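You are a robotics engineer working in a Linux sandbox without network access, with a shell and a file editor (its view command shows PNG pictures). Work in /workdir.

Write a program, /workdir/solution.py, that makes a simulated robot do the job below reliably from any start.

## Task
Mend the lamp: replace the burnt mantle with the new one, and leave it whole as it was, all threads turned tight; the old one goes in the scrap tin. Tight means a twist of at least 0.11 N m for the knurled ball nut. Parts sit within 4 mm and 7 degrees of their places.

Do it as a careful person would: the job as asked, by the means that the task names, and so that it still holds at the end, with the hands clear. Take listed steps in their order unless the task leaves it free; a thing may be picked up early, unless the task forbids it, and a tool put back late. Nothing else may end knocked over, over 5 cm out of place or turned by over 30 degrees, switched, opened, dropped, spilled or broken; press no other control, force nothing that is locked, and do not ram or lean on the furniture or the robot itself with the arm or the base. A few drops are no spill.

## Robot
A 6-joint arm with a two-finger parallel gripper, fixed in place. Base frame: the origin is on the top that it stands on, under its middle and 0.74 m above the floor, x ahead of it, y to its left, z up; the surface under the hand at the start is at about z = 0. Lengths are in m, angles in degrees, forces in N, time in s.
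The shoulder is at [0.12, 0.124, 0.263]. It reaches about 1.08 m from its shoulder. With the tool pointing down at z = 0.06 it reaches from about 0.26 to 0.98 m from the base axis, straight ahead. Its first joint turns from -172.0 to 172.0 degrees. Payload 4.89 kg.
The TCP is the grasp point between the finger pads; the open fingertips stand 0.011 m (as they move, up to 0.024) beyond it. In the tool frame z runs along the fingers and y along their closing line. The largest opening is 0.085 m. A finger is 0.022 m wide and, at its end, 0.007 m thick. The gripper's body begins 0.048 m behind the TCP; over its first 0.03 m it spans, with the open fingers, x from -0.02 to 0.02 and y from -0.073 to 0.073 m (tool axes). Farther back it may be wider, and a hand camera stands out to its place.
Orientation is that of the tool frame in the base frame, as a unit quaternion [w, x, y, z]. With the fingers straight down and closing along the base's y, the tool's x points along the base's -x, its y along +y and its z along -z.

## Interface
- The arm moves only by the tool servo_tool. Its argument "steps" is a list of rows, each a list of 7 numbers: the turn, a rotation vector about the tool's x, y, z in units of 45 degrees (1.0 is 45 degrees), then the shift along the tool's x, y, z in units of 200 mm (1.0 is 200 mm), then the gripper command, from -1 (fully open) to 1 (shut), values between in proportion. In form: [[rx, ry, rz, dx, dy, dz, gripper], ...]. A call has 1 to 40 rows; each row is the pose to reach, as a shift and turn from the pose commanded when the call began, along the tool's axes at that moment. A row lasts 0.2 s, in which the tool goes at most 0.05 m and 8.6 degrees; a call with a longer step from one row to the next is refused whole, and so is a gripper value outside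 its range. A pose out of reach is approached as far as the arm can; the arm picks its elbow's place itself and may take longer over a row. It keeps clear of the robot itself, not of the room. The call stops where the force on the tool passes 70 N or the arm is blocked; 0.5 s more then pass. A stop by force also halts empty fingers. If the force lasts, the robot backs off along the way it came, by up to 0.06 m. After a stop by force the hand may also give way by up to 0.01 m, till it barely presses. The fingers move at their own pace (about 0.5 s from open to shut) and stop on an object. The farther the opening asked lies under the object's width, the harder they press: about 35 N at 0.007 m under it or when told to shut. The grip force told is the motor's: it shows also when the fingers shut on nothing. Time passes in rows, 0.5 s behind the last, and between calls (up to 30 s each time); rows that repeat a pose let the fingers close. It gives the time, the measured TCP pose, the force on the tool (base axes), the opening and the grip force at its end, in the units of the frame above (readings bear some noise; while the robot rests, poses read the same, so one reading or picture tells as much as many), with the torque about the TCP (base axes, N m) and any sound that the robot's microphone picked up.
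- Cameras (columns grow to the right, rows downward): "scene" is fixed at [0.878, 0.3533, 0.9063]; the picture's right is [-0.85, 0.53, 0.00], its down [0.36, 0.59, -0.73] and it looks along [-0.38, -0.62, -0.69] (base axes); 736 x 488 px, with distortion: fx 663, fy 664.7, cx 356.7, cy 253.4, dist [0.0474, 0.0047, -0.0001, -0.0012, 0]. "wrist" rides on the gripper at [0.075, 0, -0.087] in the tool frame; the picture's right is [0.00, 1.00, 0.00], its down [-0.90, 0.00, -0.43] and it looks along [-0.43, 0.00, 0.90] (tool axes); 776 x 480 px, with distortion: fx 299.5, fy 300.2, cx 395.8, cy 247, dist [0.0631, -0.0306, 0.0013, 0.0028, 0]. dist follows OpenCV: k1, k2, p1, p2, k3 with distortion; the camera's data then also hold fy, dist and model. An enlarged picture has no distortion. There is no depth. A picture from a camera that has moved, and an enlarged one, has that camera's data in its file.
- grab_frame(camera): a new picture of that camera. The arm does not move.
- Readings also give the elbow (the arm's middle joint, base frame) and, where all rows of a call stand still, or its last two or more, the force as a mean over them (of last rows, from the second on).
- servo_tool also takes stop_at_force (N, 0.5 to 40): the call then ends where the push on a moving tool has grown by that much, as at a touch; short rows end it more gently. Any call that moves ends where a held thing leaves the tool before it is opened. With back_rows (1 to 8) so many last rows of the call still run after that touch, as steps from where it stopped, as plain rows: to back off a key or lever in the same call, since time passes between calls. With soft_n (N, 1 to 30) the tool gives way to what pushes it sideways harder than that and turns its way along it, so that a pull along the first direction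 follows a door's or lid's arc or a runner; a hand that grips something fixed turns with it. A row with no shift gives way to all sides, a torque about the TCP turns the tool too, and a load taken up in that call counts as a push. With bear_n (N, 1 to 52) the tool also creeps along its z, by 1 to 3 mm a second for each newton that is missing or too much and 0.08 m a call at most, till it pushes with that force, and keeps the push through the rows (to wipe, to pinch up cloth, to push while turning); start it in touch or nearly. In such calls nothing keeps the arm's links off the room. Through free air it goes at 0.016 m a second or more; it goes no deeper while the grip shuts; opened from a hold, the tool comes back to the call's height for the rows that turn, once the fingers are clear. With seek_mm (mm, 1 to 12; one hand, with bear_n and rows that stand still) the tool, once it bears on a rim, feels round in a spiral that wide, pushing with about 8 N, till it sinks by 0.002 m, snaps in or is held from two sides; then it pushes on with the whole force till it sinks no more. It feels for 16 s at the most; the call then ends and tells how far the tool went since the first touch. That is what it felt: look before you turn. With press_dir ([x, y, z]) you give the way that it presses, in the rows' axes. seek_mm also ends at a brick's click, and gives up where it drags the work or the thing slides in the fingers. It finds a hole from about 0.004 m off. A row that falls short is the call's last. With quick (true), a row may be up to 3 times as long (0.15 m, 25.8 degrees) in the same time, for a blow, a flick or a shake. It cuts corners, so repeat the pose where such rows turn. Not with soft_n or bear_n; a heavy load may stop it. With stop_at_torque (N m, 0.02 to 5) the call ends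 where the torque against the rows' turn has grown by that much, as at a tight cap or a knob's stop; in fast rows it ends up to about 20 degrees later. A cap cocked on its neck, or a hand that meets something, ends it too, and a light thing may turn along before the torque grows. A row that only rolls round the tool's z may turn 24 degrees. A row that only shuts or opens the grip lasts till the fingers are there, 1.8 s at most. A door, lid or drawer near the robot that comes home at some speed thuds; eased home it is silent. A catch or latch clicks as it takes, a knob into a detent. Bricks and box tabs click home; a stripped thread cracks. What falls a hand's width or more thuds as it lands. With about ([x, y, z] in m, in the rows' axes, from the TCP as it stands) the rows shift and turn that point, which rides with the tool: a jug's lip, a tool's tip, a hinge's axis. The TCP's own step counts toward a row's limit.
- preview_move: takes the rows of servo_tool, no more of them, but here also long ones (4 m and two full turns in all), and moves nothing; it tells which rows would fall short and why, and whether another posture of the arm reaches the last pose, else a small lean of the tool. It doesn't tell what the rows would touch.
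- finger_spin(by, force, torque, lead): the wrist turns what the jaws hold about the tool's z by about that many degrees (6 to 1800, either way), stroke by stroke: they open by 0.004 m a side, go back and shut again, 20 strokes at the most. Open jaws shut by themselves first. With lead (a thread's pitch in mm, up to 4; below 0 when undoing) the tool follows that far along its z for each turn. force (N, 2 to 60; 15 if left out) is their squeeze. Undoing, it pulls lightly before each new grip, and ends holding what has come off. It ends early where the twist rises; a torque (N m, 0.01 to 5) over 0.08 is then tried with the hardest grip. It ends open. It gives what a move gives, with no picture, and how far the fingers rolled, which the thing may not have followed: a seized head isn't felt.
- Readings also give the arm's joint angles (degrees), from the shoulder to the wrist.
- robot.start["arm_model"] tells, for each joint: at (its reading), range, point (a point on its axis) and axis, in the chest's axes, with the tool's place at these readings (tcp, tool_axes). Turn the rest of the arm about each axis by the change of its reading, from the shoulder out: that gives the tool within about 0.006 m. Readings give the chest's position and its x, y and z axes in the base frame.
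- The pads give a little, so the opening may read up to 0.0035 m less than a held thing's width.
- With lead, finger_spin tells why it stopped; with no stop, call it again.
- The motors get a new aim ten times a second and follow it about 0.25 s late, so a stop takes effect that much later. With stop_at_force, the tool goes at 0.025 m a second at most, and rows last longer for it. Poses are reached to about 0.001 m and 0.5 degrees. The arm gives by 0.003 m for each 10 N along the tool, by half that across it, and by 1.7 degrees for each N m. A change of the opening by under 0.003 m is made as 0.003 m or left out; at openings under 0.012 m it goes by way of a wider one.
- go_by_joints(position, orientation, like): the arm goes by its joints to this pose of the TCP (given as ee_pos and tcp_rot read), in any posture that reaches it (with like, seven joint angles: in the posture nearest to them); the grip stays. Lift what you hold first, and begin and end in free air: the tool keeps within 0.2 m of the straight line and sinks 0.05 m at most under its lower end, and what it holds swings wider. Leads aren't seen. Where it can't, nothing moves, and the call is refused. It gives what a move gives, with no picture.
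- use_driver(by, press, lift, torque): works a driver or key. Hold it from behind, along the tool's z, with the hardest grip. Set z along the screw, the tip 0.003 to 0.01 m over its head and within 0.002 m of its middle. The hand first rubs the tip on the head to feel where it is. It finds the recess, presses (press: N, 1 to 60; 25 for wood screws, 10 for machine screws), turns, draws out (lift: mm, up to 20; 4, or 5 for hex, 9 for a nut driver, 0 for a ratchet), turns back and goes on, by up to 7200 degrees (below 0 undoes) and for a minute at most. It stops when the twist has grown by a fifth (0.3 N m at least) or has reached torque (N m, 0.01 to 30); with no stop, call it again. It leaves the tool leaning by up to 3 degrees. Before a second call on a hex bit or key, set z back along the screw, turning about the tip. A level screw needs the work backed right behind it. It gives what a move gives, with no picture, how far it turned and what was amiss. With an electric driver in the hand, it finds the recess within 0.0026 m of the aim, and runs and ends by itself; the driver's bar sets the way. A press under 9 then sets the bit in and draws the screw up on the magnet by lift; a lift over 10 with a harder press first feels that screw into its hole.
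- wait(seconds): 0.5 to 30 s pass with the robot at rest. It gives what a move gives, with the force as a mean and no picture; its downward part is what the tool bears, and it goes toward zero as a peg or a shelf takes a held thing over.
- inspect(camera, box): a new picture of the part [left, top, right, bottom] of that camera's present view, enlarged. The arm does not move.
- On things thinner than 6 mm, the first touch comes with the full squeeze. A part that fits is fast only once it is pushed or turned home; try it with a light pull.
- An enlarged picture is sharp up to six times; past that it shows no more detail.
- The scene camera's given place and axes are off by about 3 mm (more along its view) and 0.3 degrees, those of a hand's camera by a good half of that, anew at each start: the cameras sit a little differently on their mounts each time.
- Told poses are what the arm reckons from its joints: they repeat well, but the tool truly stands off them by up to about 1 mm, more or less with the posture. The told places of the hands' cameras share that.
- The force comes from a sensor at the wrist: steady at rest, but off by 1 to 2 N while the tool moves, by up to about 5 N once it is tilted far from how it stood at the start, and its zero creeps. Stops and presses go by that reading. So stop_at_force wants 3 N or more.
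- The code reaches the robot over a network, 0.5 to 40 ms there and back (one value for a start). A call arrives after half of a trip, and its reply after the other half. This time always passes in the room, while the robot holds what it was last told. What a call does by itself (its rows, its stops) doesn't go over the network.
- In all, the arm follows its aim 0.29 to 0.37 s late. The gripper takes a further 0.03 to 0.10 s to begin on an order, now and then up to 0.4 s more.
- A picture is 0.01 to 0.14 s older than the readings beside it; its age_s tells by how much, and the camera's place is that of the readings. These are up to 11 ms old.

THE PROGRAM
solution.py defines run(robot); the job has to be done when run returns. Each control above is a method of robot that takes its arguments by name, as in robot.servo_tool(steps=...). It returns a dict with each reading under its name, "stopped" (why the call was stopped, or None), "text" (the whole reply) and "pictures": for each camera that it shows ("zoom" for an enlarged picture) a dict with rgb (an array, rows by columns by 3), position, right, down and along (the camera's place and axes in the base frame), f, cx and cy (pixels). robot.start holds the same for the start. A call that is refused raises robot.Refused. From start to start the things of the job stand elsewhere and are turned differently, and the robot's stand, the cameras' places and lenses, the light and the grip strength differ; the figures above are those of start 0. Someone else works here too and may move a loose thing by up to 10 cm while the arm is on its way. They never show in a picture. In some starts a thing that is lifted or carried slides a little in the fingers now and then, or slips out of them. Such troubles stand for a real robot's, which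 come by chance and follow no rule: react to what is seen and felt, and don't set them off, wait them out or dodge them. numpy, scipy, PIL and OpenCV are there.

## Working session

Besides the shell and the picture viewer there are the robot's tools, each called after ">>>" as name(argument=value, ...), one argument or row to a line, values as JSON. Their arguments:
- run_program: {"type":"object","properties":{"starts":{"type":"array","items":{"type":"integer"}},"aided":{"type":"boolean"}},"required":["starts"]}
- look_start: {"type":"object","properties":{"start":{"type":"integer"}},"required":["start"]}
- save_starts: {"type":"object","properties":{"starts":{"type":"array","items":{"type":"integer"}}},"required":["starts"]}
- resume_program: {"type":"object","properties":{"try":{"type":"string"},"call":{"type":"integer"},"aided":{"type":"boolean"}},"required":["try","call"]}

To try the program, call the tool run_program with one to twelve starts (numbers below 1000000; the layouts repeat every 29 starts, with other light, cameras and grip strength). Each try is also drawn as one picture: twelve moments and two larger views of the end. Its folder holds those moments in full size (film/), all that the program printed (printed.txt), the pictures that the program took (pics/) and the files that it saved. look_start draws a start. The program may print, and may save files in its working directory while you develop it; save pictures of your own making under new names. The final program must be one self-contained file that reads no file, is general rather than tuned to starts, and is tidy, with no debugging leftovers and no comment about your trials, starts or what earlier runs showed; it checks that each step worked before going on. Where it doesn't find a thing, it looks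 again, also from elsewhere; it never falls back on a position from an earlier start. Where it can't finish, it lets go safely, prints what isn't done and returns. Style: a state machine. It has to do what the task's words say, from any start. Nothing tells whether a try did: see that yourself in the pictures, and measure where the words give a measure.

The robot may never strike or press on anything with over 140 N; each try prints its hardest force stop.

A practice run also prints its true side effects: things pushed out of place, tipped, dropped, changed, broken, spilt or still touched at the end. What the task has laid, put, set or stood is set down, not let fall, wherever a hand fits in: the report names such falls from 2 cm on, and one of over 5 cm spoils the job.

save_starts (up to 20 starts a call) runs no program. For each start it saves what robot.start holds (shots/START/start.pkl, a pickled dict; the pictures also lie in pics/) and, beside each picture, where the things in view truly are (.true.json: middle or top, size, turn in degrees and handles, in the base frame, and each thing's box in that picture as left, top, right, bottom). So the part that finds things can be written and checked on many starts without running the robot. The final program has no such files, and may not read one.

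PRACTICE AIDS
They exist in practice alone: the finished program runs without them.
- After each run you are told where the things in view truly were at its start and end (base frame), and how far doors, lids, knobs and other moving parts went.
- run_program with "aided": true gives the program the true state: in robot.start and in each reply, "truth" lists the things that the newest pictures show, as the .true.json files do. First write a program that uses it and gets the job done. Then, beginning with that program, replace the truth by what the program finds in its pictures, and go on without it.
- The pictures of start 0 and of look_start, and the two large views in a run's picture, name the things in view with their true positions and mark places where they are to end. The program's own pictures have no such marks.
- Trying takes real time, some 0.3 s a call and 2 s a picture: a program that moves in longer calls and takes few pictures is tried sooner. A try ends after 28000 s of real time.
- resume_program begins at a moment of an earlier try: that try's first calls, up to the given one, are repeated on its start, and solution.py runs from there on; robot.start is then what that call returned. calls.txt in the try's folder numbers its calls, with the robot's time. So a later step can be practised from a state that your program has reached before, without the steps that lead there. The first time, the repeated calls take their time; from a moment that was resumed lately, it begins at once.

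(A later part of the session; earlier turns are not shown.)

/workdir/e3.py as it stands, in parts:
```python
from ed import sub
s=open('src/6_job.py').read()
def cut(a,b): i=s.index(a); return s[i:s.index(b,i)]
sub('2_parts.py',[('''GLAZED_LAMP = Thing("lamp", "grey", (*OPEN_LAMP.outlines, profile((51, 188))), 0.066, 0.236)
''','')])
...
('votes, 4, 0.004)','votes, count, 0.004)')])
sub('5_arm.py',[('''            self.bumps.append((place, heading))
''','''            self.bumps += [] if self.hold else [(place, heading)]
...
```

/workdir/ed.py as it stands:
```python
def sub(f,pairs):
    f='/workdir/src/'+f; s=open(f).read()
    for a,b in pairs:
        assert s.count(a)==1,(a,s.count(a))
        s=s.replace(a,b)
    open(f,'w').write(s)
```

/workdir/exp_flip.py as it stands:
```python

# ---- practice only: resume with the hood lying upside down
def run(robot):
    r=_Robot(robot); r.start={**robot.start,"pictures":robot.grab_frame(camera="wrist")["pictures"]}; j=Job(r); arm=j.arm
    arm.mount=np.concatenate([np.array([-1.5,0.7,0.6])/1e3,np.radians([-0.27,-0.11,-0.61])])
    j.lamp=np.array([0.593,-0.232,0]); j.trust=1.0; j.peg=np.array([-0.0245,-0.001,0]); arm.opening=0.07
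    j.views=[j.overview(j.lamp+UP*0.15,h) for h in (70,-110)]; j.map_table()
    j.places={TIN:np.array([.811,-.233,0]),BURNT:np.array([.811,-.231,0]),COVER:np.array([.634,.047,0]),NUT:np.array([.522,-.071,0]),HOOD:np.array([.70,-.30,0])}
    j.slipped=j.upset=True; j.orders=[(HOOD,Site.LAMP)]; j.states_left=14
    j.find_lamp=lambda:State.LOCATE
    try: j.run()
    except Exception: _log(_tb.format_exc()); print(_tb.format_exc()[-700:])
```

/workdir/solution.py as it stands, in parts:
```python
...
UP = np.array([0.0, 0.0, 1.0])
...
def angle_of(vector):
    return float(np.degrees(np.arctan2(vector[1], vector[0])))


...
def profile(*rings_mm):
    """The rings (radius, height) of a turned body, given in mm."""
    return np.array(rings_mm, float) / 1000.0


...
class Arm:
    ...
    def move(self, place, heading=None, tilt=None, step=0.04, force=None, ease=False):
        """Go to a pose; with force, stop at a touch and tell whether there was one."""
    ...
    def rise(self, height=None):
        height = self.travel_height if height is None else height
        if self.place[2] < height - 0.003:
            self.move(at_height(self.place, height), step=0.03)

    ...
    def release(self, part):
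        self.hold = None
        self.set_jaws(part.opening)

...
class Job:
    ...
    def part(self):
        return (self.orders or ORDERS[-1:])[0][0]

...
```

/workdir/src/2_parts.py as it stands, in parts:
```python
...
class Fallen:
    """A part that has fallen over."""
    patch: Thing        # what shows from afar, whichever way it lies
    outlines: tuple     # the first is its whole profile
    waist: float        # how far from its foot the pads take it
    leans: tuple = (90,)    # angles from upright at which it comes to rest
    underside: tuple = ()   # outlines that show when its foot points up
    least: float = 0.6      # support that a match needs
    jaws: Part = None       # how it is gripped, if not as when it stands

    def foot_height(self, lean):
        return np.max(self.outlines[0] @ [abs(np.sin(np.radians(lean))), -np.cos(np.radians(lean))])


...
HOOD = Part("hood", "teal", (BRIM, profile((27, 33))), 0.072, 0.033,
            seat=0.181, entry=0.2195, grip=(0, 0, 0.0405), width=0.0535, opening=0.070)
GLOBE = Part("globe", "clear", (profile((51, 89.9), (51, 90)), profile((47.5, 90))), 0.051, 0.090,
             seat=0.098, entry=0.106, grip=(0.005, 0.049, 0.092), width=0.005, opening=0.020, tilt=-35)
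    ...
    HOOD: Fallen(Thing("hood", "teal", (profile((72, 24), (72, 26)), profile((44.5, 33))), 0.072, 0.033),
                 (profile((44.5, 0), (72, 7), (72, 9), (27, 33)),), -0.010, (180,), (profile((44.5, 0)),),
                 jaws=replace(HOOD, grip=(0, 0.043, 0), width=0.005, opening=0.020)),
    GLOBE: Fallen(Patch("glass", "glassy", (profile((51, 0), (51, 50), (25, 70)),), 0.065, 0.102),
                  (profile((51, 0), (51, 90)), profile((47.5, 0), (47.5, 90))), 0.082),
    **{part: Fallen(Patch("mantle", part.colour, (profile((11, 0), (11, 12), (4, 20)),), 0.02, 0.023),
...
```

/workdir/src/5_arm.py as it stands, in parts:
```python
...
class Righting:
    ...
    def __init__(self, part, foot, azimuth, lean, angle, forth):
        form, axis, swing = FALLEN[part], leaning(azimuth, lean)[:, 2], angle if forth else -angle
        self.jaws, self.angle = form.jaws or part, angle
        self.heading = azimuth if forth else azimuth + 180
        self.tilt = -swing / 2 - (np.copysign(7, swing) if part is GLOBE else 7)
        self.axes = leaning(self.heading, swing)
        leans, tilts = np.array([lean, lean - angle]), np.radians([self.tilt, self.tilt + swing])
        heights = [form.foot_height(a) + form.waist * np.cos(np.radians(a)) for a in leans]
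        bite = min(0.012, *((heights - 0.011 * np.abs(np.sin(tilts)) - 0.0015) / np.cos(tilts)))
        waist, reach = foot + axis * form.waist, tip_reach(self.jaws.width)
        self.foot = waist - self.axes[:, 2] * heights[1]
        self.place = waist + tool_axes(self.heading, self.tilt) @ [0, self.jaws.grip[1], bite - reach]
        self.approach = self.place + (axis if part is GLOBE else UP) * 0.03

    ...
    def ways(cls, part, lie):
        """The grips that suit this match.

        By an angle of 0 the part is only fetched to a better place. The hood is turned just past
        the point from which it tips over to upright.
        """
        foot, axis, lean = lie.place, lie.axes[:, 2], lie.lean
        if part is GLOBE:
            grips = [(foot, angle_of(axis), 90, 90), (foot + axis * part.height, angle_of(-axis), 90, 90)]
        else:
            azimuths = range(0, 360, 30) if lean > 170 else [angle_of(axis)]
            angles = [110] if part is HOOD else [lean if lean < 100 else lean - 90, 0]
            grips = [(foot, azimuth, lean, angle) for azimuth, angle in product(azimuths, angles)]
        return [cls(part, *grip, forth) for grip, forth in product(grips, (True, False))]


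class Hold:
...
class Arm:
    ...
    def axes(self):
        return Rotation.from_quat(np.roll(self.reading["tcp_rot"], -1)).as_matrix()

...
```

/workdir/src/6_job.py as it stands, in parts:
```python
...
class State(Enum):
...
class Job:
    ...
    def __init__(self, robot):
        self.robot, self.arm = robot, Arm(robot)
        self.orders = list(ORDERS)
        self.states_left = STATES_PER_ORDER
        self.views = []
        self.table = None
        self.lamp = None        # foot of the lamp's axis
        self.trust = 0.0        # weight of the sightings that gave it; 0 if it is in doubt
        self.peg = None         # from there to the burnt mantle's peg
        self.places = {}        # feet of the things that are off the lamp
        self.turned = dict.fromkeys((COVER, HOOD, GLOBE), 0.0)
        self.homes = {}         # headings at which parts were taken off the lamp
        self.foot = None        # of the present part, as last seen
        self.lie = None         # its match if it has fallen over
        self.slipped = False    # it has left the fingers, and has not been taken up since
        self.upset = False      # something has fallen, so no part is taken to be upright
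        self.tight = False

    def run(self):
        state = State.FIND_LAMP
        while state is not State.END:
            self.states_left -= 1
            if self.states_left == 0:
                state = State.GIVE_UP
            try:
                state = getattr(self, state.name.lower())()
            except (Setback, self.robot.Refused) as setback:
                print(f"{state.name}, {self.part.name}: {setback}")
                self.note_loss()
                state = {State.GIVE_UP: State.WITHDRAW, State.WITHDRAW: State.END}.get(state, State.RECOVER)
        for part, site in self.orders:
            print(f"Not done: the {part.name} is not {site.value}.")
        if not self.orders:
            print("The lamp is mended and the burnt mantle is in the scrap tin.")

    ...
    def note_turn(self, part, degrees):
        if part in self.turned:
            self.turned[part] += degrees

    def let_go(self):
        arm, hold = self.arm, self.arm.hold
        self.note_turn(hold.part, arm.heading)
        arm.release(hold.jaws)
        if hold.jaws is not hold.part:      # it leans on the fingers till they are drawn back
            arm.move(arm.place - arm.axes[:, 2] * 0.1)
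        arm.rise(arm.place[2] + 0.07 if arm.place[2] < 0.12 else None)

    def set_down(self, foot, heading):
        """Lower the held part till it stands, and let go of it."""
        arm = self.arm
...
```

View /workdir/runs/019_start16/film.png

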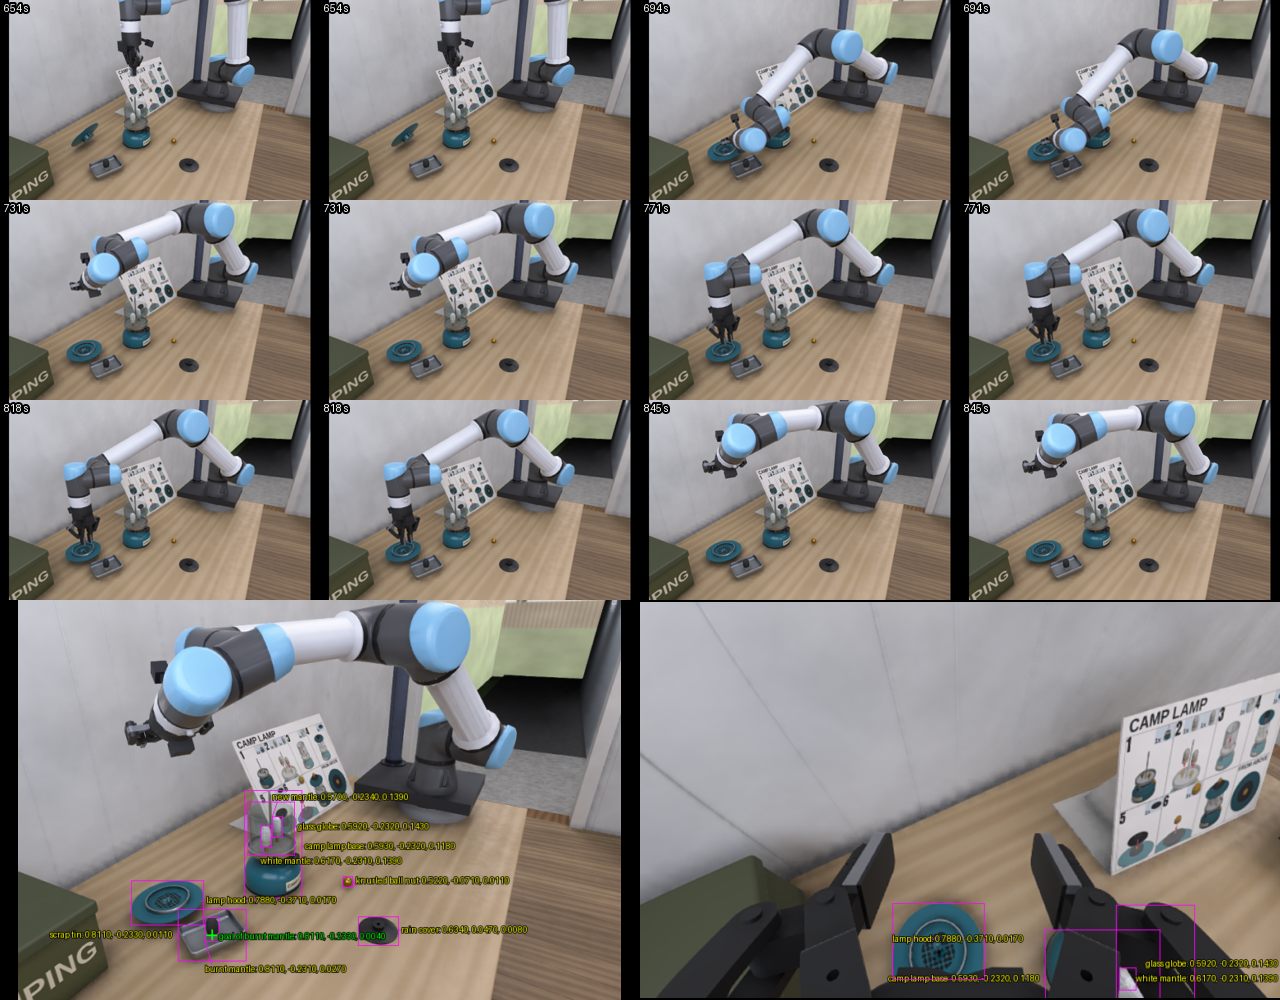

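```bash
cd /workdir && python - <<'E'
from ed import sub
sub('5_arm.py',[
("""        self.tilt = -swing / 2 - (np.copysign(7, swing) if part is GLOBE else 7)
""","""        self.tilt = -np.sign(swing) * form.slant if form.slant else -swing / 2 - 7
"""),
("""        foot, axis, lean = lie.place, lie.axes[:, 2], lie.lean
        if part is GLOBE:
            grips = [(foot, angle_of(axis), 90, 90), (foot + axis * part.height, angle_of(-axis), 90, 90)]
        else:
            azimuths = range(0, 360, 30) if lean > 170 else [angle_of(axis)]
            angles = [110] if part is HOOD else [lean if lean < 100 else lean - 90, 0]
            grips = [(foot, azimuth, lean, angle) for azimuth, angle in product(azimuths, angles)]
""","""        foot, axis, lean = lie.place, lie.axes[:, 2], lie.lean
        azimuths = range(0, 360, 30) if lean > 170 else [angle_of(axis)]
        if part is HOOD:
            return [cls(part, foot, azimuth, lean, 105, False) for azimuth in azimuths]
        if part is GLOBE:
            grips = [(foot, angle_of(axis), 90, 90), (foot + axis * part.height, angle_of(-axis), 90, 90)]
        else:
            angles = (lean if lean < 100 else lean - 90, 0)
            grips = [(foot, azimuth, lean, angle) for azimuth, angle in product(azimuths, angles)]
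"""),
])
sub('2_parts.py',[
("""    jaws: Part = None       # how it is gripped, if not as when it stands
""","""    jaws: Part = None       # how it is gripped, if not as when it stands
    slant: float = 0.0      # the hand's tilt in gripping it, if not about half of the swing
"""),
("""-0.010, (180,), (profile((44.5, 0)),),
                 jaws=replace(HOOD, grip=(0, 0.043, 0), width=0.005, opening=0.020)),""",
"""-0.0085, (180,), (profile((44.5, 0)),),
                 jaws=replace(HOOD, grip=(0, 0.043, 0), width=0.005, opening=0.020), slant=20),"""),
("""profile((47.5, 0), (47.5, 90))), 0.082),""","""profile((47.5, 0), (47.5, 90))), 0.082, slant=52),"""),
])
E
./mk.sh dbg && cat exp_flip.py >> solution.py
```

```text
1634 solution.py
```

>>> resume_program(
  try="017_start16",
  call=343,
  aided=true,
)

```text
start 16: the program ran to its end; ended at 914 s after 108 calls; force stops 0; side effects: camp lantern hood is still touched; camp lantern hood was dropped, not set down; camp lantern globe was dropped, not set down; picture: runs/020_start16/film.png
truly, at the start (base frame, m): camp lamp base middle [0.593, -0.232, 0.118], turned -177.0 degrees; white mantle middle [0.617, -0.231, 0.139], turned -177.0 degrees; new mantle middle [0.749, -0.092, 0.023], turned -46.0 degrees; glass globe middle [0.593, -0.232, 0.143], turned -177.0 degrees; lamp hood middle [0.593, -0.232, 0.198], turned -177.0 degrees; rain cover middle [0.593, -0.232, 0.222], turned -177.0 degrees; knurled ball nut middle [0.593, -0.232, 0.242], turned -177.0 degrees; burnt mantle middle [0.569, -0.233, 0.139], turned -177.0 degrees; mantle scrap top [0.811, -0.233, 0.004], turned 152.0 degrees; camp lamp leaflet middle [0.216, -0.39, 0.133], turned 173.0 degrees
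truly, at the end (base frame, m): camp lamp base middle [0.593, -0.232, 0.118], turned -177.0 degrees; white mantle middle [0.617, -0.231, 0.139], turned -177.0 degrees; new mantle middle [0.57, -0.234, 0.139], turned 125.0 degrees; glass globe middle [0.593, -0.231, 0.143], turned -97.0 degrees; lamp hood middle [0.428, 0.102, 0.052], turned -34.0 degrees; rain cover middle [0.634, 0.047, 0.008], turned -176.0 degrees; knurled ball nut middle [0.522, -0.071, 0.011], turned -116.0 degrees; burnt mantle middle [0.811, -0.231, 0.027], turned -73.0 degrees; mantle scrap top [0.811, -0.233, 0.004], turned 152.0 degrees
PARK, hood: it left the fingers
GIVE_UP, hood: nothing bears it there
WITHDRAW, hood: it left the fingers
Not done: the hood is not fitted to the lamp.
```

```bash
cd /workdir && cut -c1-240 runs/020_start16/log.txt | grep -v "match" | sed -n 14,170p
```

```text
 stance hood None turned 0.0 room -0.041
   #12 t 674.5 n 6  [782.3, -376.3, 310.6] j6 72.9 F [-0.4, 0.6, 0.6] Tz 0.03 w 0.07 0.1
   #13 t 675.6 n 2  [781.3, -376.6, 310.7] j6 72.8 F [-0.4, 0.4, 0.7] Tz 0.01 w 0.07 0.1
  #14 inspect {'camera': 'wrist', 'box': [230, 52, 560, 256]} wall 28
 recognise hood guess [783.7, -370.9, 0.0] -> [782.4, -370.8, 0.0] lean 180 az -66 sup 1.00 ('T', [0.781, -0.37, 0.017], -109.0, 180, [0.0, 0.033])
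 on table hood [782.4, -370.8, 0.0] ('T', [0.781, -0.37, 0.017], -109.0, 180, [0.0, 0.033])
== right hood call 14 t 675.6 wall 28
 ways [(105, 180, 20, '-1.000', ''), (105, 210, 20, '-1.000', ''), (105, 240, 20, '-1.000', ''), (105, 270, 20, '0.046', ''), (105, 300, 20, '0.010', ''), (105, 330, 20, '-0.004', ''), (105, 360, 20, '-0.015', ''), (105, 390, 20, '0.015', '
   #16 t 677.5 n 2  [781.3, -376.8, 309.7] j6 72.8 F [-0.2, 0.4, 0.6] Tz 0.01 w 0.0196 0.1
   #17 t 680.9 n 14  [760.8, -375.5, 310.1] j6 -29.0 F [-0.3, -0.1, -0.1] Tz 0.02 w 0.0196 0.0
   #18 t 684.4 n 14  [738.7, -375.1, 309.7] j6 -135.4 F [0.1, -0.1, -0.6] Tz 0.0 w 0.0196 0.0
   #19 t 694.4 n 17 {'stop_at_force': 6} [739.3, -374.8, 82.8] j6 -134.8 F [0.2, 0.0, 0.0] Tz 0.0 w 0.0196 0.0
   #20 t 695.4 n 2  [739.3, -374.9, 81.7] j6 -135.3 F [0.1, -0.4, 0.0] Tz 0.0 w 0.0196 0.1
   #21 t 698.2 n 11 {'stop_at_force': 4} [739.6, -374.8, 52.6] j6 -135.5 F [0.4, -0.5, -0.3] Tz 0.02 w 0.0196 0.1
   #22 t 699.5 n 2  [739.5, -374.8, 52.5] j6 -135.4 F [-0.2, -0.8, -0.1] Tz 0.01 w 0.0032 24.6
   #23 t 702.6 n 12  [739.7, -375.1, 362.7] j6 -135.5 F [-0.2, -0.5, -1.7] Tz -0.04 w 0.0032 24.3
== park hood call 23 t 702.6 wall 45
 parking hood [373.0, -152.0, 0.0] 60 room 0.070
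   #24 t 706.4 n 15  [341.5, -119.7, 363.9] j6 -11.9 F [-0.5, 0.1, 1.2] Tz 0.11 w 0.0032 23.5
   #25 t 718.1 n 20 {'stop_at_force': 6} [342.2, -120.5, 90.7] j6 -11.0 F [-1.1, 0.1, 1.7] Tz 0.19 w 0.0032 24.2
   #26 t 719.2 n 2  [341.3, -120.9, 91.4] j6 -11.6 F [-1.1, 0.1, 1.9] Tz 0.19 w 0.0032 24.2
   #27 t 722.6 n 18 {'stop_at_force': 3} [341.2, -120.1, 68.3] j6 -11.4 F [-0.8, -0.2, 1.9] Tz 0.16 w 0.0032 24.3 stopped in row 14: the force on the tool changed by as much as was asked; the commanded pose now lies on the row's line, as fa
   #28 t 723.8 n 2  [341.2, -120.0, 68.2] j6 -11.5 F [-1.2, -0.3, 1.7] Tz 0.21 w 0.02 0.0
   #29 t 725.3 n 4  [390.5, -33.4, 77.9] j6 -7.2 F [-0.6, 0.1, 2.2] Tz 0.12 w 0.02 0.0
   #30 t 726.7 n 4  [390.8, -33.4, 147.5] j6 -7.2 F [-1.2, 0.0, 2.3] Tz 0.18 w 0.02 0.0
   #31 t 728.8 n 7  [390.2, -32.7, 309.7] j6 -7.2 F [-0.9, 0.1, 2.5] Tz 0.15 w 0.02 0.1
   #32 t 731.9 n 12  [359.1, -174.3, 460.5] j6 -113.3 F [-0.2, 0.4, -0.1] Tz 0.01 w 0.02 0.1
   #33 t 732.9 n 2  [359.6, -175.2, 459.3] j6 -113.2 F [-0.1, 0.2, 0.1] Tz 0.01 w 0.02 0.1
  #34 grab_frame {'camera': 'wrist'} wall 76
== locate hood call 34 t 732.9 wall 76
   #35 t 734.3 n 2  [360.5, -174.6, 460.6] j6 -113.1 F [-0.4, 0.2, 0.1] Tz 0.01 w 0.02 0.1
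   #36 t 735.3 n 2  [359.5, -175.3, 460.1] j6 -113.3 F [-0.3, 0.2, 0.6] Tz 0.01 w 0.02 0.0
  #37 grab_frame {'camera': 'wrist'} wall 79
  #38 inspect {'camera': 'wrist', 'box': [280, 140, 499, 275]} wall 84
 recognise hood guess [421.0, -88.0, 0.0] -> [421.2, -86.3, 0.0] lean 180 az -99 sup 1.00 ('T', [0.421, -0.086, 0.017], -46.0, 180, [0.0, 0.033])
 stance hood 30 turned 60.46822827127997 room 0.070
   #40 t 739.6 n 7  [458.4, -64.2, 309.3] j6 -58.7 F [-0.1, -0.2, 0.1] Tz 0.01 w 0.02 0.0
   #41 t 748.5 n 15 {'stop_at_force': 6} [458.4, -64.9, 107.9] j6 -58.6 F [-0.3, -0.1, 0.4] Tz 0.02 w 0.02 0.1
   #42 t 749.6 n 2  [458.4, -64.9, 107.9] j6 -59.1 F [-0.5, 0.2, 0.4] Tz 0.02 w 0.02 0.0
  #43 inspect {'camera': 'wrist', 'box': [46, 0, 744, 432]} wall 92
 recognise hood guess [421.2, -86.3, 0.0] -> [422.5, -86.8, 0.0] lean 180 az 30 sup 1.00 ('T', [0.421, -0.086, 0.017], -46.0, 180, [0.0, 0.033])
 on table hood [422.5, -86.8, 0.0] ('T', [0.421, -0.086, 0.017], -46.0, 180, [0.0, 0.033])
== right hood call 43 t 749.6 wall 92
 ways [(105, 180, 20, '0.029', ''), (105, 210, 20, '0.051', ''), (105, 240, 20, '0.043', ''), (105, 270, 20, '0.029', ''), (105, 300, 20, '0.039', ''), (105, 330, 20, '0.063', ''), (105, 360, 20, '0.065', ''), (105, 390, 20, '0.066', ''), (
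   #45 t 752.3 n 8  [458.4, -63.8, 309.9] j6 -58.7 F [-0.4, 0.1, -0.1] Tz 0.01 w 0.02 0.1
   #46 t 754.1 n 6  [383.6, -68.6, 309.7] j6 -112.8 F [-0.1, -0.6, -0.9] Tz 0.01 w 0.02 0.1
   #47 t 764.1 n 17 {'stop_at_force': 6} [382.5, -69.4, 82.2] j6 -113.5 F [-0.7, -1.3, -0.2] Tz 0.02 w 0.02 0.0
   #48 t 765.2 n 2  [383.4, -68.6, 82.2] j6 -113.2 F [0.0, -1.1, 0.0] Tz 0.04 w 0.02 0.0
   #49 t 768.0 n 11 {'stop_at_force': 4} [382.8, -68.9, 52.6] j6 -112.4 F [-0.5, -0.2, 0.1] Tz 0.01 w 0.02 0.1
   #50 t 769.3 n 2  [382.7, -69.0, 52.6] j6 -112.3 F [-0.8, -0.7, -0.1] Tz -0.03 w 0.0032 25.0
   #51 t 772.3 n 12  [382.3, -70.3, 363.1] j6 -113.1 F [-0.3, -0.9, -2.2] Tz 0.0 w 0.0032 24.6
== park hood call 51 t 772.3 wall 106
 parking hood [353.0, -212.0, 0.0] 60 room 0.070
   #52 t 776.3 n 15  [322.5, -180.6, 363.4] j6 -16.7 F [-0.5, 0.2, 1.4] Tz 0.11 w 0.0032 24.9
   #53 t 788.0 n 20 {'stop_at_force': 6} [321.9, -178.5, 91.7] j6 -17.8 F [-0.7, -0.2, 1.7] Tz 0.12 w 0.0032 24.8
   #54 t 789.0 n 2  [321.9, -179.9, 91.5] j6 -18.1 F [-1.1, -0.3, 1.7] Tz 0.16 w 0.0032 24.6
   #55 t 792.5 n 17 {'stop_at_force': 3} [321.7, -179.4, 67.2] j6 -18.4 F [-0.7, -0.2, 1.4] Tz 0.11 w 0.0032 23.8 stopped in row 15: the force on the tool changed by as much as was asked; the commanded pose now lies on the row's line, as fa
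   #56 t 793.8 n 2  [321.7, -179.3, 67.2] j6 -18.4 F [-0.8, 0.2, 1.9] Tz 0.14 w 0.02 0.0
   #57 t 795.2 n 4  [371.4, -93.0, 75.7] j6 -9.1 F [-0.5, 0.0, 1.9] Tz 0.12 w 0.02 0.0
   #58 t 796.7 n 4  [371.0, -93.3, 145.0] j6 -9.1 F [-1.2, 0.0, 2.1] Tz 0.17 w 0.02 0.1
   #59 t 798.7 n 7  [370.5, -92.6, 310.2] j6 -9.1 F [-1.0, -0.4, 2.4] Tz 0.14 w 0.02 0.1
   #60 t 801.8 n 12  [340.1, -233.9, 460.8] j6 -121.6 F [-0.7, 0.1, 0.0] Tz 0.01 w 0.02 0.0
   #61 t 802.9 n 2  [339.5, -234.4, 459.6] j6 -121.2 F [-0.6, 0.5, 0.1] Tz 0.01 w 0.02 0.1
  #62 grab_frame {'camera': 'wrist'} wall 136
== locate hood call 62 t 802.9 wall 136
   #63 t 804.2 n 2  [339.8, -235.4, 459.6] j6 -121.6 F [-0.6, 0.2, -0.1] Tz 0.0 w 0.02 0.1
   #64 t 805.2 n 2  [340.4, -234.3, 460.5] j6 -121.0 F [-0.4, 0.2, -0.1] Tz 0.01 w 0.02 0.2
  #65 grab_frame {'camera': 'wrist'} wall 139
  #66 inspect {'camera': 'wrist', 'box': [281, 149, 496, 282]} wall 143
 recognise hood guess [412.0, -139.0, 0.0] -> [411.2, -138.2, 0.0] lean 180 az -120 sup 1.00 ('T', [0.411, -0.138, 0.017], 4.0, 180, [0.0, 0.033])
 stance hood 60 turned 120.69678850661938 room 0.070
   #68 t 809.3 n 7  [432.1, -99.7, 310.3] j6 -95.2 F [-0.4, 0.2, -0.3] Tz 0.01 w 0.02 0.1
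   #69 t 818.3 n 15 {'stop_at_force': 6} [433.6, -100.9, 108.1] j6 -95.2 F [-0.2, 0.6, 0.1] Tz 0.02 w 0.02 0.0
   #70 t 819.4 n 2  [432.6, -101.2, 108.1] j6 -95.4 F [-0.3, 0.5, 0.0] Tz 0.02 w 0.02 0.0
  #71 inspect {'camera': 'wrist', 'box': [45, 0, 744, 432]} wall 153
 recognise hood guess [411.2, -138.2, 0.0] -> [412.2, -138.3, 0.0] lean 180 az 40 sup 1.00 ('T', [0.411, -0.138, 0.017], 4.0, 180, [0.0, 0.033])
 on table hood [412.2, -138.3, 0.0] ('T', [0.411, -0.138, 0.017], 4.0, 180, [0.0, 0.033])
== right hood call 71 t 819.4 wall 154
 ways [(105, 180, 20, '-0.001', ''), (105, 210, 20, '0.036', ''), (105, 240, 20, '0.034', ''), (105, 270, 20, '0.060', ''), (105, 300, 20, '0.051', ''), (105, 330, 20, '0.066', ''), (105, 360, 20, '0.066', ''), (105, 390, 20, '0.070', '*'),
   #73 t 822.0 n 8  [431.8, -100.9, 310.2] j6 -95.2 F [-0.1, 0.2, -0.8] Tz 0.0 w 0.02 0.1
   #74 t 823.9 n 6  [387.7, -102.8, 310.4] j6 -86.5 F [-0.3, -0.4, -1.1] Tz 0.04 w 0.02 0.0
   #75 t 833.9 n 17 {'stop_at_force': 6} [386.5, -104.0, 82.0] j6 -86.4 F [-0.6, -1.0, -0.3] Tz 0.06 w 0.02 0.1
   #76 t 835.0 n 2  [387.1, -102.8, 81.9] j6 -86.7 F [-0.6, -1.4, -0.9] Tz 0.07 w 0.02 0.1
   #77 t 837.9 n 11 {'stop_at_force': 4} [386.5, -103.4, 52.6] j6 -86.8 F [-0.7, -1.2, 0.1] Tz 0.06 w 0.02 0.1 stopped in row 11: the force on the tool changed by as much as was asked; the commanded pose now lies on the row's line, as far a
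   #78 t 839.2 n 2  [386.5, -103.5, 52.7] j6 -86.8 F [-1.0, -1.7, -0.1] Tz 0.05 w 0.0016 22.7
   #79 t 842.2 n 12  [385.9, -103.2, 363.2] j6 -86.9 F [-0.5, -1.5, -2.1] Tz 0.06 w 0.002 22.4
== park hood call 79 t 842.2 wall 170
 parking hood [753.0, 148.0, 0.0] 90 room 0.065
   #80 t 844.2 n 17  [523.6, -46.1, 362.7] j6 -64.4 F [-0.5, 1.0, 1.0] Tz 0.06 w 0.0 23.3 heard: thud stopped in row 7: the held thing left the tool; the commanded pose is now the measured one
!!  Setback('it left the fingers')
== recover hood call 80 t 844.2 wall 172
   #81 t 845.7 n 2  [523.6, -46.0, 362.4] j6 -64.4 F [-0.8, 1.1, 0.9] Tz 0.08 w 0.0704 0.0
== locate hood call 81 t 845.7 wall 173
   #82 t 847.6 n 6  [609.7, -210.6, 310.1] j6 -86.6 F [-0.5, 0.2, 0.3] Tz 0.03 w 0.0704 0.1
   #83 t 848.6 n 2  [609.6, -210.4, 310.2] j6 -86.8 F [-0.5, 0.7, -0.1] Tz 0.03 w 0.0704 0.0
  #84 inspect {'camera': 'wrist', 'box': [222, 46, 570, 261]} wall 176
 lamp True [594.5, -232.5, 0.0] ('T', [0.593, -0.232, 0.118], -177.0, 0, [0.0, 0.236])
   #85 t 851.1 n 7  [576.6, -48.7, 460.6] j6 -73.0 F [-0.4, 0.0, -0.7] Tz 0.0 w 0.0704 0.1
   #86 t 852.2 n 2  [575.3, -49.1, 460.2] j6 -72.7 F [0.1, 0.3, -0.4] Tz 0.02 w 0.0704 0.0
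  #87 grab_frame {'camera': 'wrist'} wall 180
  #88 inspect {'camera': 'wrist', 'box': [256, 0, 547, 180]} wall 186
 recognise hood guess [513.5, -116.1, 0.0] -> [513.0, -115.1, 0.0] lean 179 az 81 sup 0.99 ('T', [0.511, -0.115, 0.017], 29.0, 178, [-0.003, 0.038])
 stance hood 67 turned 173.16887780995958 room 0.022
   #90 t 856.7 n 5  [529.6, -75.4, 310.0] j6 -92.6 F [-0.2, 0.3, 0.0] Tz 0.02 w 0.0704 0.1
   #91 t 865.6 n 15 {'stop_at_force': 6} [529.7, -75.1, 107.9] j6 -92.6 F [-0.5, 0.5, 0.1] Tz 0.03 w 0.0704 0.0
   #92 t 866.7 n 2  [529.7, -75.1, 107.9] j6 -93.1 F [-0.4, 0.5, 0.4] Tz 0.03 w 0.0704 0.1
  #93 inspect {'camera': 'wrist', 'box': [46, 0, 745, 432]} wall 195
 recognise hood guess [513.0, -115.1, 0.0] -> [512.2, -115.6, 0.0] lean 178 az 80 sup 1.00 ('T', [0.511, -0.115, 0.017], 29.0, 178, [-0.003, 0.038])
 on table hood [512.2, -115.6, 0.0] ('T', [0.511, -0.115, 0.017], 29.0, 178, [-0.003, 0.038])
== right hood call 93 t 866.7 wall 195
 ways [(105, 180, 20, '-0.022', ''), (105, 210, 20, '-0.024', ''), (105, 240, 20, '0.006', ''), (105, 270, 20, '0.031', ''), (105, 300, 20, '0.023', ''), (105, 330, 20, '0.019', ''), (105, 360, 20, '0.020', ''), (105, 390, 20, '0.027', ''),
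   #95 t 868.6 n 2  [529.7, -75.1, 107.9] j6 -93.1 F [-0.4, 0.1, 0.3] Tz 0.03 w 0.0196 0.0
   #96 t 870.9 n 8  [529.9, -74.9, 310.2] j6 -93.0 F [0.0, 0.4, -0.4] Tz -0.01 w 0.0196 0.1
   #97 t 872.4 n 4  [473.3, -98.2, 310.2] j6 -104.4 F [0.1, -0.6, -1.1] Tz 0.03 w 0.0196 0.0
   #98 t 882.3 n 17 {'stop_at_force': 6} [473.1, -97.6, 82.5] j6 -104.3 F [0.1, -1.0, -0.6] Tz 0.04 w 0.0196 0.1
   #99 t 883.4 n 2  [472.9, -97.9, 83.7] j6 -104.3 F [-0.1, -0.6, -0.5] Tz 0.02 w 0.0196 0.1
   #100 t 886.4 n 12 {'stop_at_force': 4} [472.8, -98.3, 53.3] j6 -104.4 F [-0.4, -0.1, -0.5] Tz 0.02 w 0.0196 0.0
   #101 t 888.1 n 2  [472.7, -98.4, 53.4] j6 -104.5 F [-0.4, -0.6, -0.5] Tz 0.04 w 0.0024 23.4
   #102 t 891.1 n 12  [472.7, -99.1, 361.3] j6 -104.5 F [0.2, -0.4, -2.0] Tz 0.01 w 0.0024 22.7
== give_up hood call 102 t 891.1 wall 213
 parking hood [433.0, 108.0, 0.0] 60 room 0.070
   #103 t 895.0 n 15  [402.2, 140.3, 361.9] j6 -4.0 F [-0.6, 0.2, 1.5] Tz 0.12 w 0.0016 22.7
   #104 t 906.7 n 20 {'stop_at_force': 6} [401.2, 139.1, 91.2] j6 -3.4 F [-0.9, -0.1, 1.7] Tz 0.16 w 0.0016 22.5
   #105 t 907.7 n 2  [402.0, 139.9, 90.0] j6 -3.4 F [-1.1, 0.2, 1.4] Tz 0.2 w 0.0016 22.5
   #106 t 911.8 n 17 {'stop_at_force': 3} [401.5, 140.5, 59.4] j6 -3.9 F [-1.1, 0.8, 2.9] Tz 0.19 w 0.0016 22.3
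!!  Setback('nothing bears it there')
== withdraw hood call 106 t 911.8 wall 235
   #107 t 913.7 n 15 {'stop_at_force': 4} [401.6, 140.1, 46.0] j6 -3.2 F [-0.7, -0.3, 2.8] Tz 0.13 w 0.0 19.3 stopped in row 7: the force on the tool changed by as much as was asked; the commanded pose now lies on the row's line, as far alo
!!  Setback('it left the fingers')
```

View /workdir/runs/020_start16/film.png

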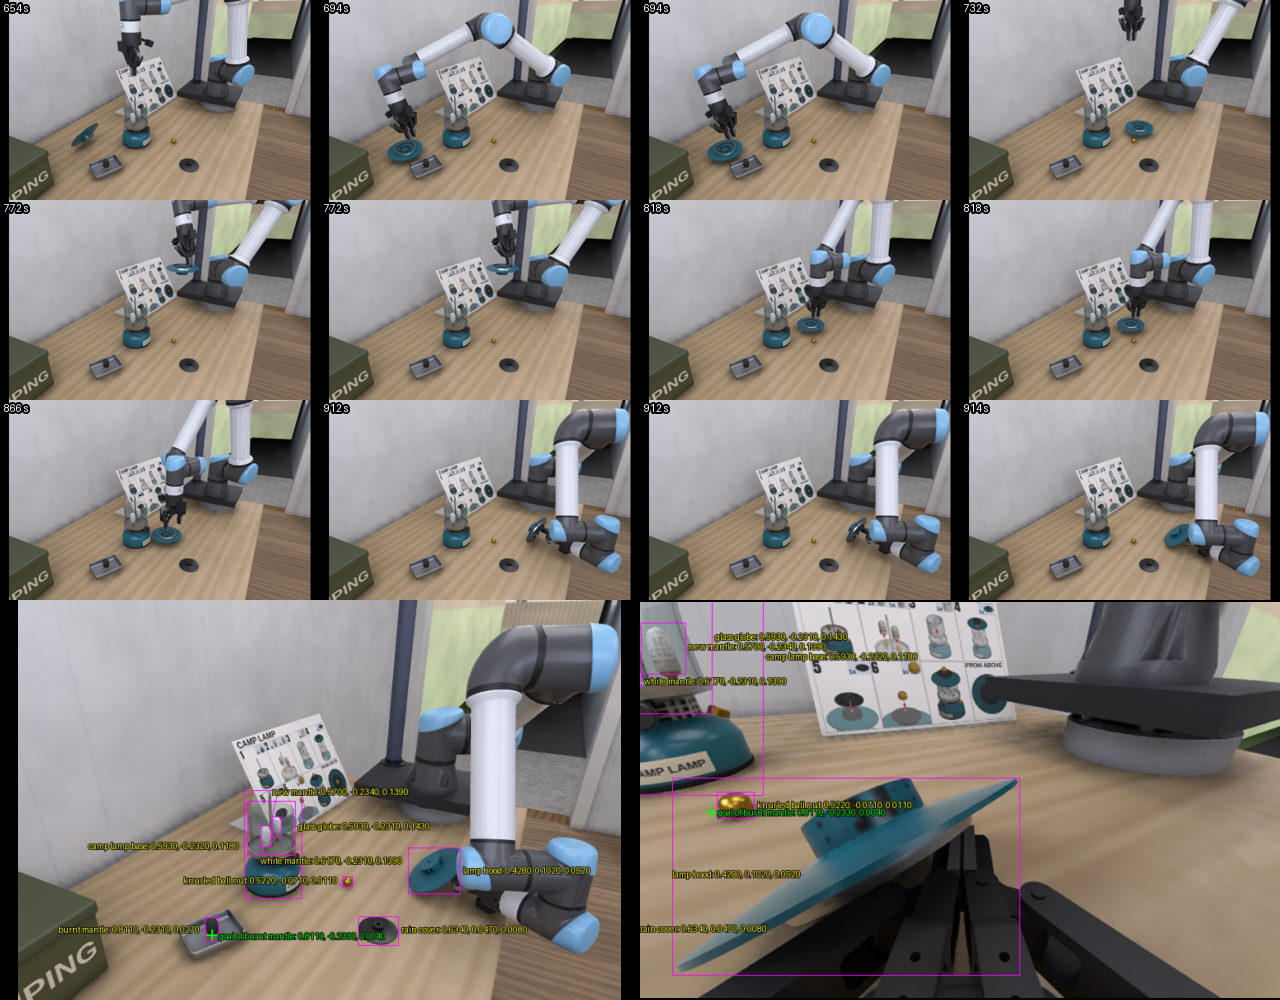

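```bash
cd /workdir && grep -l "dropped" runs/*/*.txt | head; python - <<'E'
from ed import sub
sub('6_job.py',[
("""        self.note_turn(hold.part, arm.heading)
        arm.release(hold.jaws)
        if hold.jaws is not hold.part:      # it leans on the fingers till they are drawn back
            arm.move(arm.place - arm.axes[:, 2] * 0.1)
        arm.rise(""","""        self.note_turn(hold.part, arm.heading)
        arm.hold, on_edge = None, hold.jaws is not hold.part
        if on_edge:     # it is drawn over till it leans on the fingers, and then slides off them
            arm.move(arm.place - arm.axes[:, 2] * 0.035 - UP * 0.022, step=0.002, force=15)
        arm.release(hold.jaws)
        if on_edge:
            arm.move(arm.place - arm.axes[:, 2] * 0.09, step=0.005)
        arm.rise("""),
("""                state = {State.GIVE_UP: State.WITHDRAW, State.WITHDRAW: State.END}.get(state, State.RECOVER)
""","""                if state not in (State.GIVE_UP, State.WITHDRAW):
                    state = State.RECOVER
                else:
                    self.withdrawals += 1
                    state = State.WITHDRAW if self.withdrawals < 4 else State.END
"""),
("""        self.views = []
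        self.table = None
""","""        self.withdrawals = 0
        self.views = []
        self.table = None
"""),
])
E
sed -i 's/j.states_left=14/j.states_left=16/' exp_flip.py
./mk.sh dbg && cat exp_flip.py >> solution.py
```

```text
1642 solution.py
```

>>> resume_program(
  try="017_start16",
  call=343,
  aided=true,
)

```text
start 16: the program ran to its end; ended at 894 s after 86 calls; force stops 0; side effects: camp lantern hood was dropped, not set down; camp lantern globe was dropped, not set down; picture: runs/021_start16/film.png
truly, at the start (base frame, m): camp lamp base middle [0.593, -0.232, 0.118], turned -177.0 degrees; white mantle middle [0.617, -0.231, 0.139], turned -177.0 degrees; new mantle middle [0.749, -0.092, 0.023], turned -46.0 degrees; glass globe middle [0.593, -0.232, 0.143], turned -177.0 degrees; lamp hood middle [0.593, -0.232, 0.198], turned -177.0 degrees; rain cover middle [0.593, -0.232, 0.222], turned -177.0 degrees; knurled ball nut middle [0.593, -0.232, 0.242], turned -177.0 degrees; burnt mantle middle [0.569, -0.233, 0.139], turned -177.0 degrees; mantle scrap top [0.811, -0.233, 0.004], turned 152.0 degrees; camp lamp leaflet middle [0.216, -0.39, 0.133], turned 173.0 degrees
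truly, at the end (base frame, m): camp lamp base middle [0.593, -0.232, 0.118], turned -177.0 degrees; white mantle middle [0.617, -0.231, 0.139], turned -177.0 degrees; new mantle middle [0.57, -0.234, 0.139], turned 125.0 degrees; glass globe middle [0.593, -0.231, 0.143], turned -97.0 degrees; lamp hood middle [0.884, -0.46, 0.017], turned -127.0 degrees; rain cover middle [0.634, 0.047, 0.008], turned -176.0 degrees; knurled ball nut middle [0.522, -0.071, 0.011], turned -116.0 degrees; burnt mantle middle [0.811, -0.231, 0.027], turned -73.0 degrees; mantle scrap top [0.811, -0.233, 0.004], turned 152.0 degrees; scrap tin middle [0.811, -0.233, 0.011], turned 152.0 degrees; olive camping chest middle [1.09, -0.465, 0.075], turned -178.0 degrees
PARK, hood: nothing bears it there
PARK, hood: nothing bears it there
PARK, hood: nothing bears it there
PARK, hood: it left the fingers
Not done: the hood is not fitted to the lamp.
```

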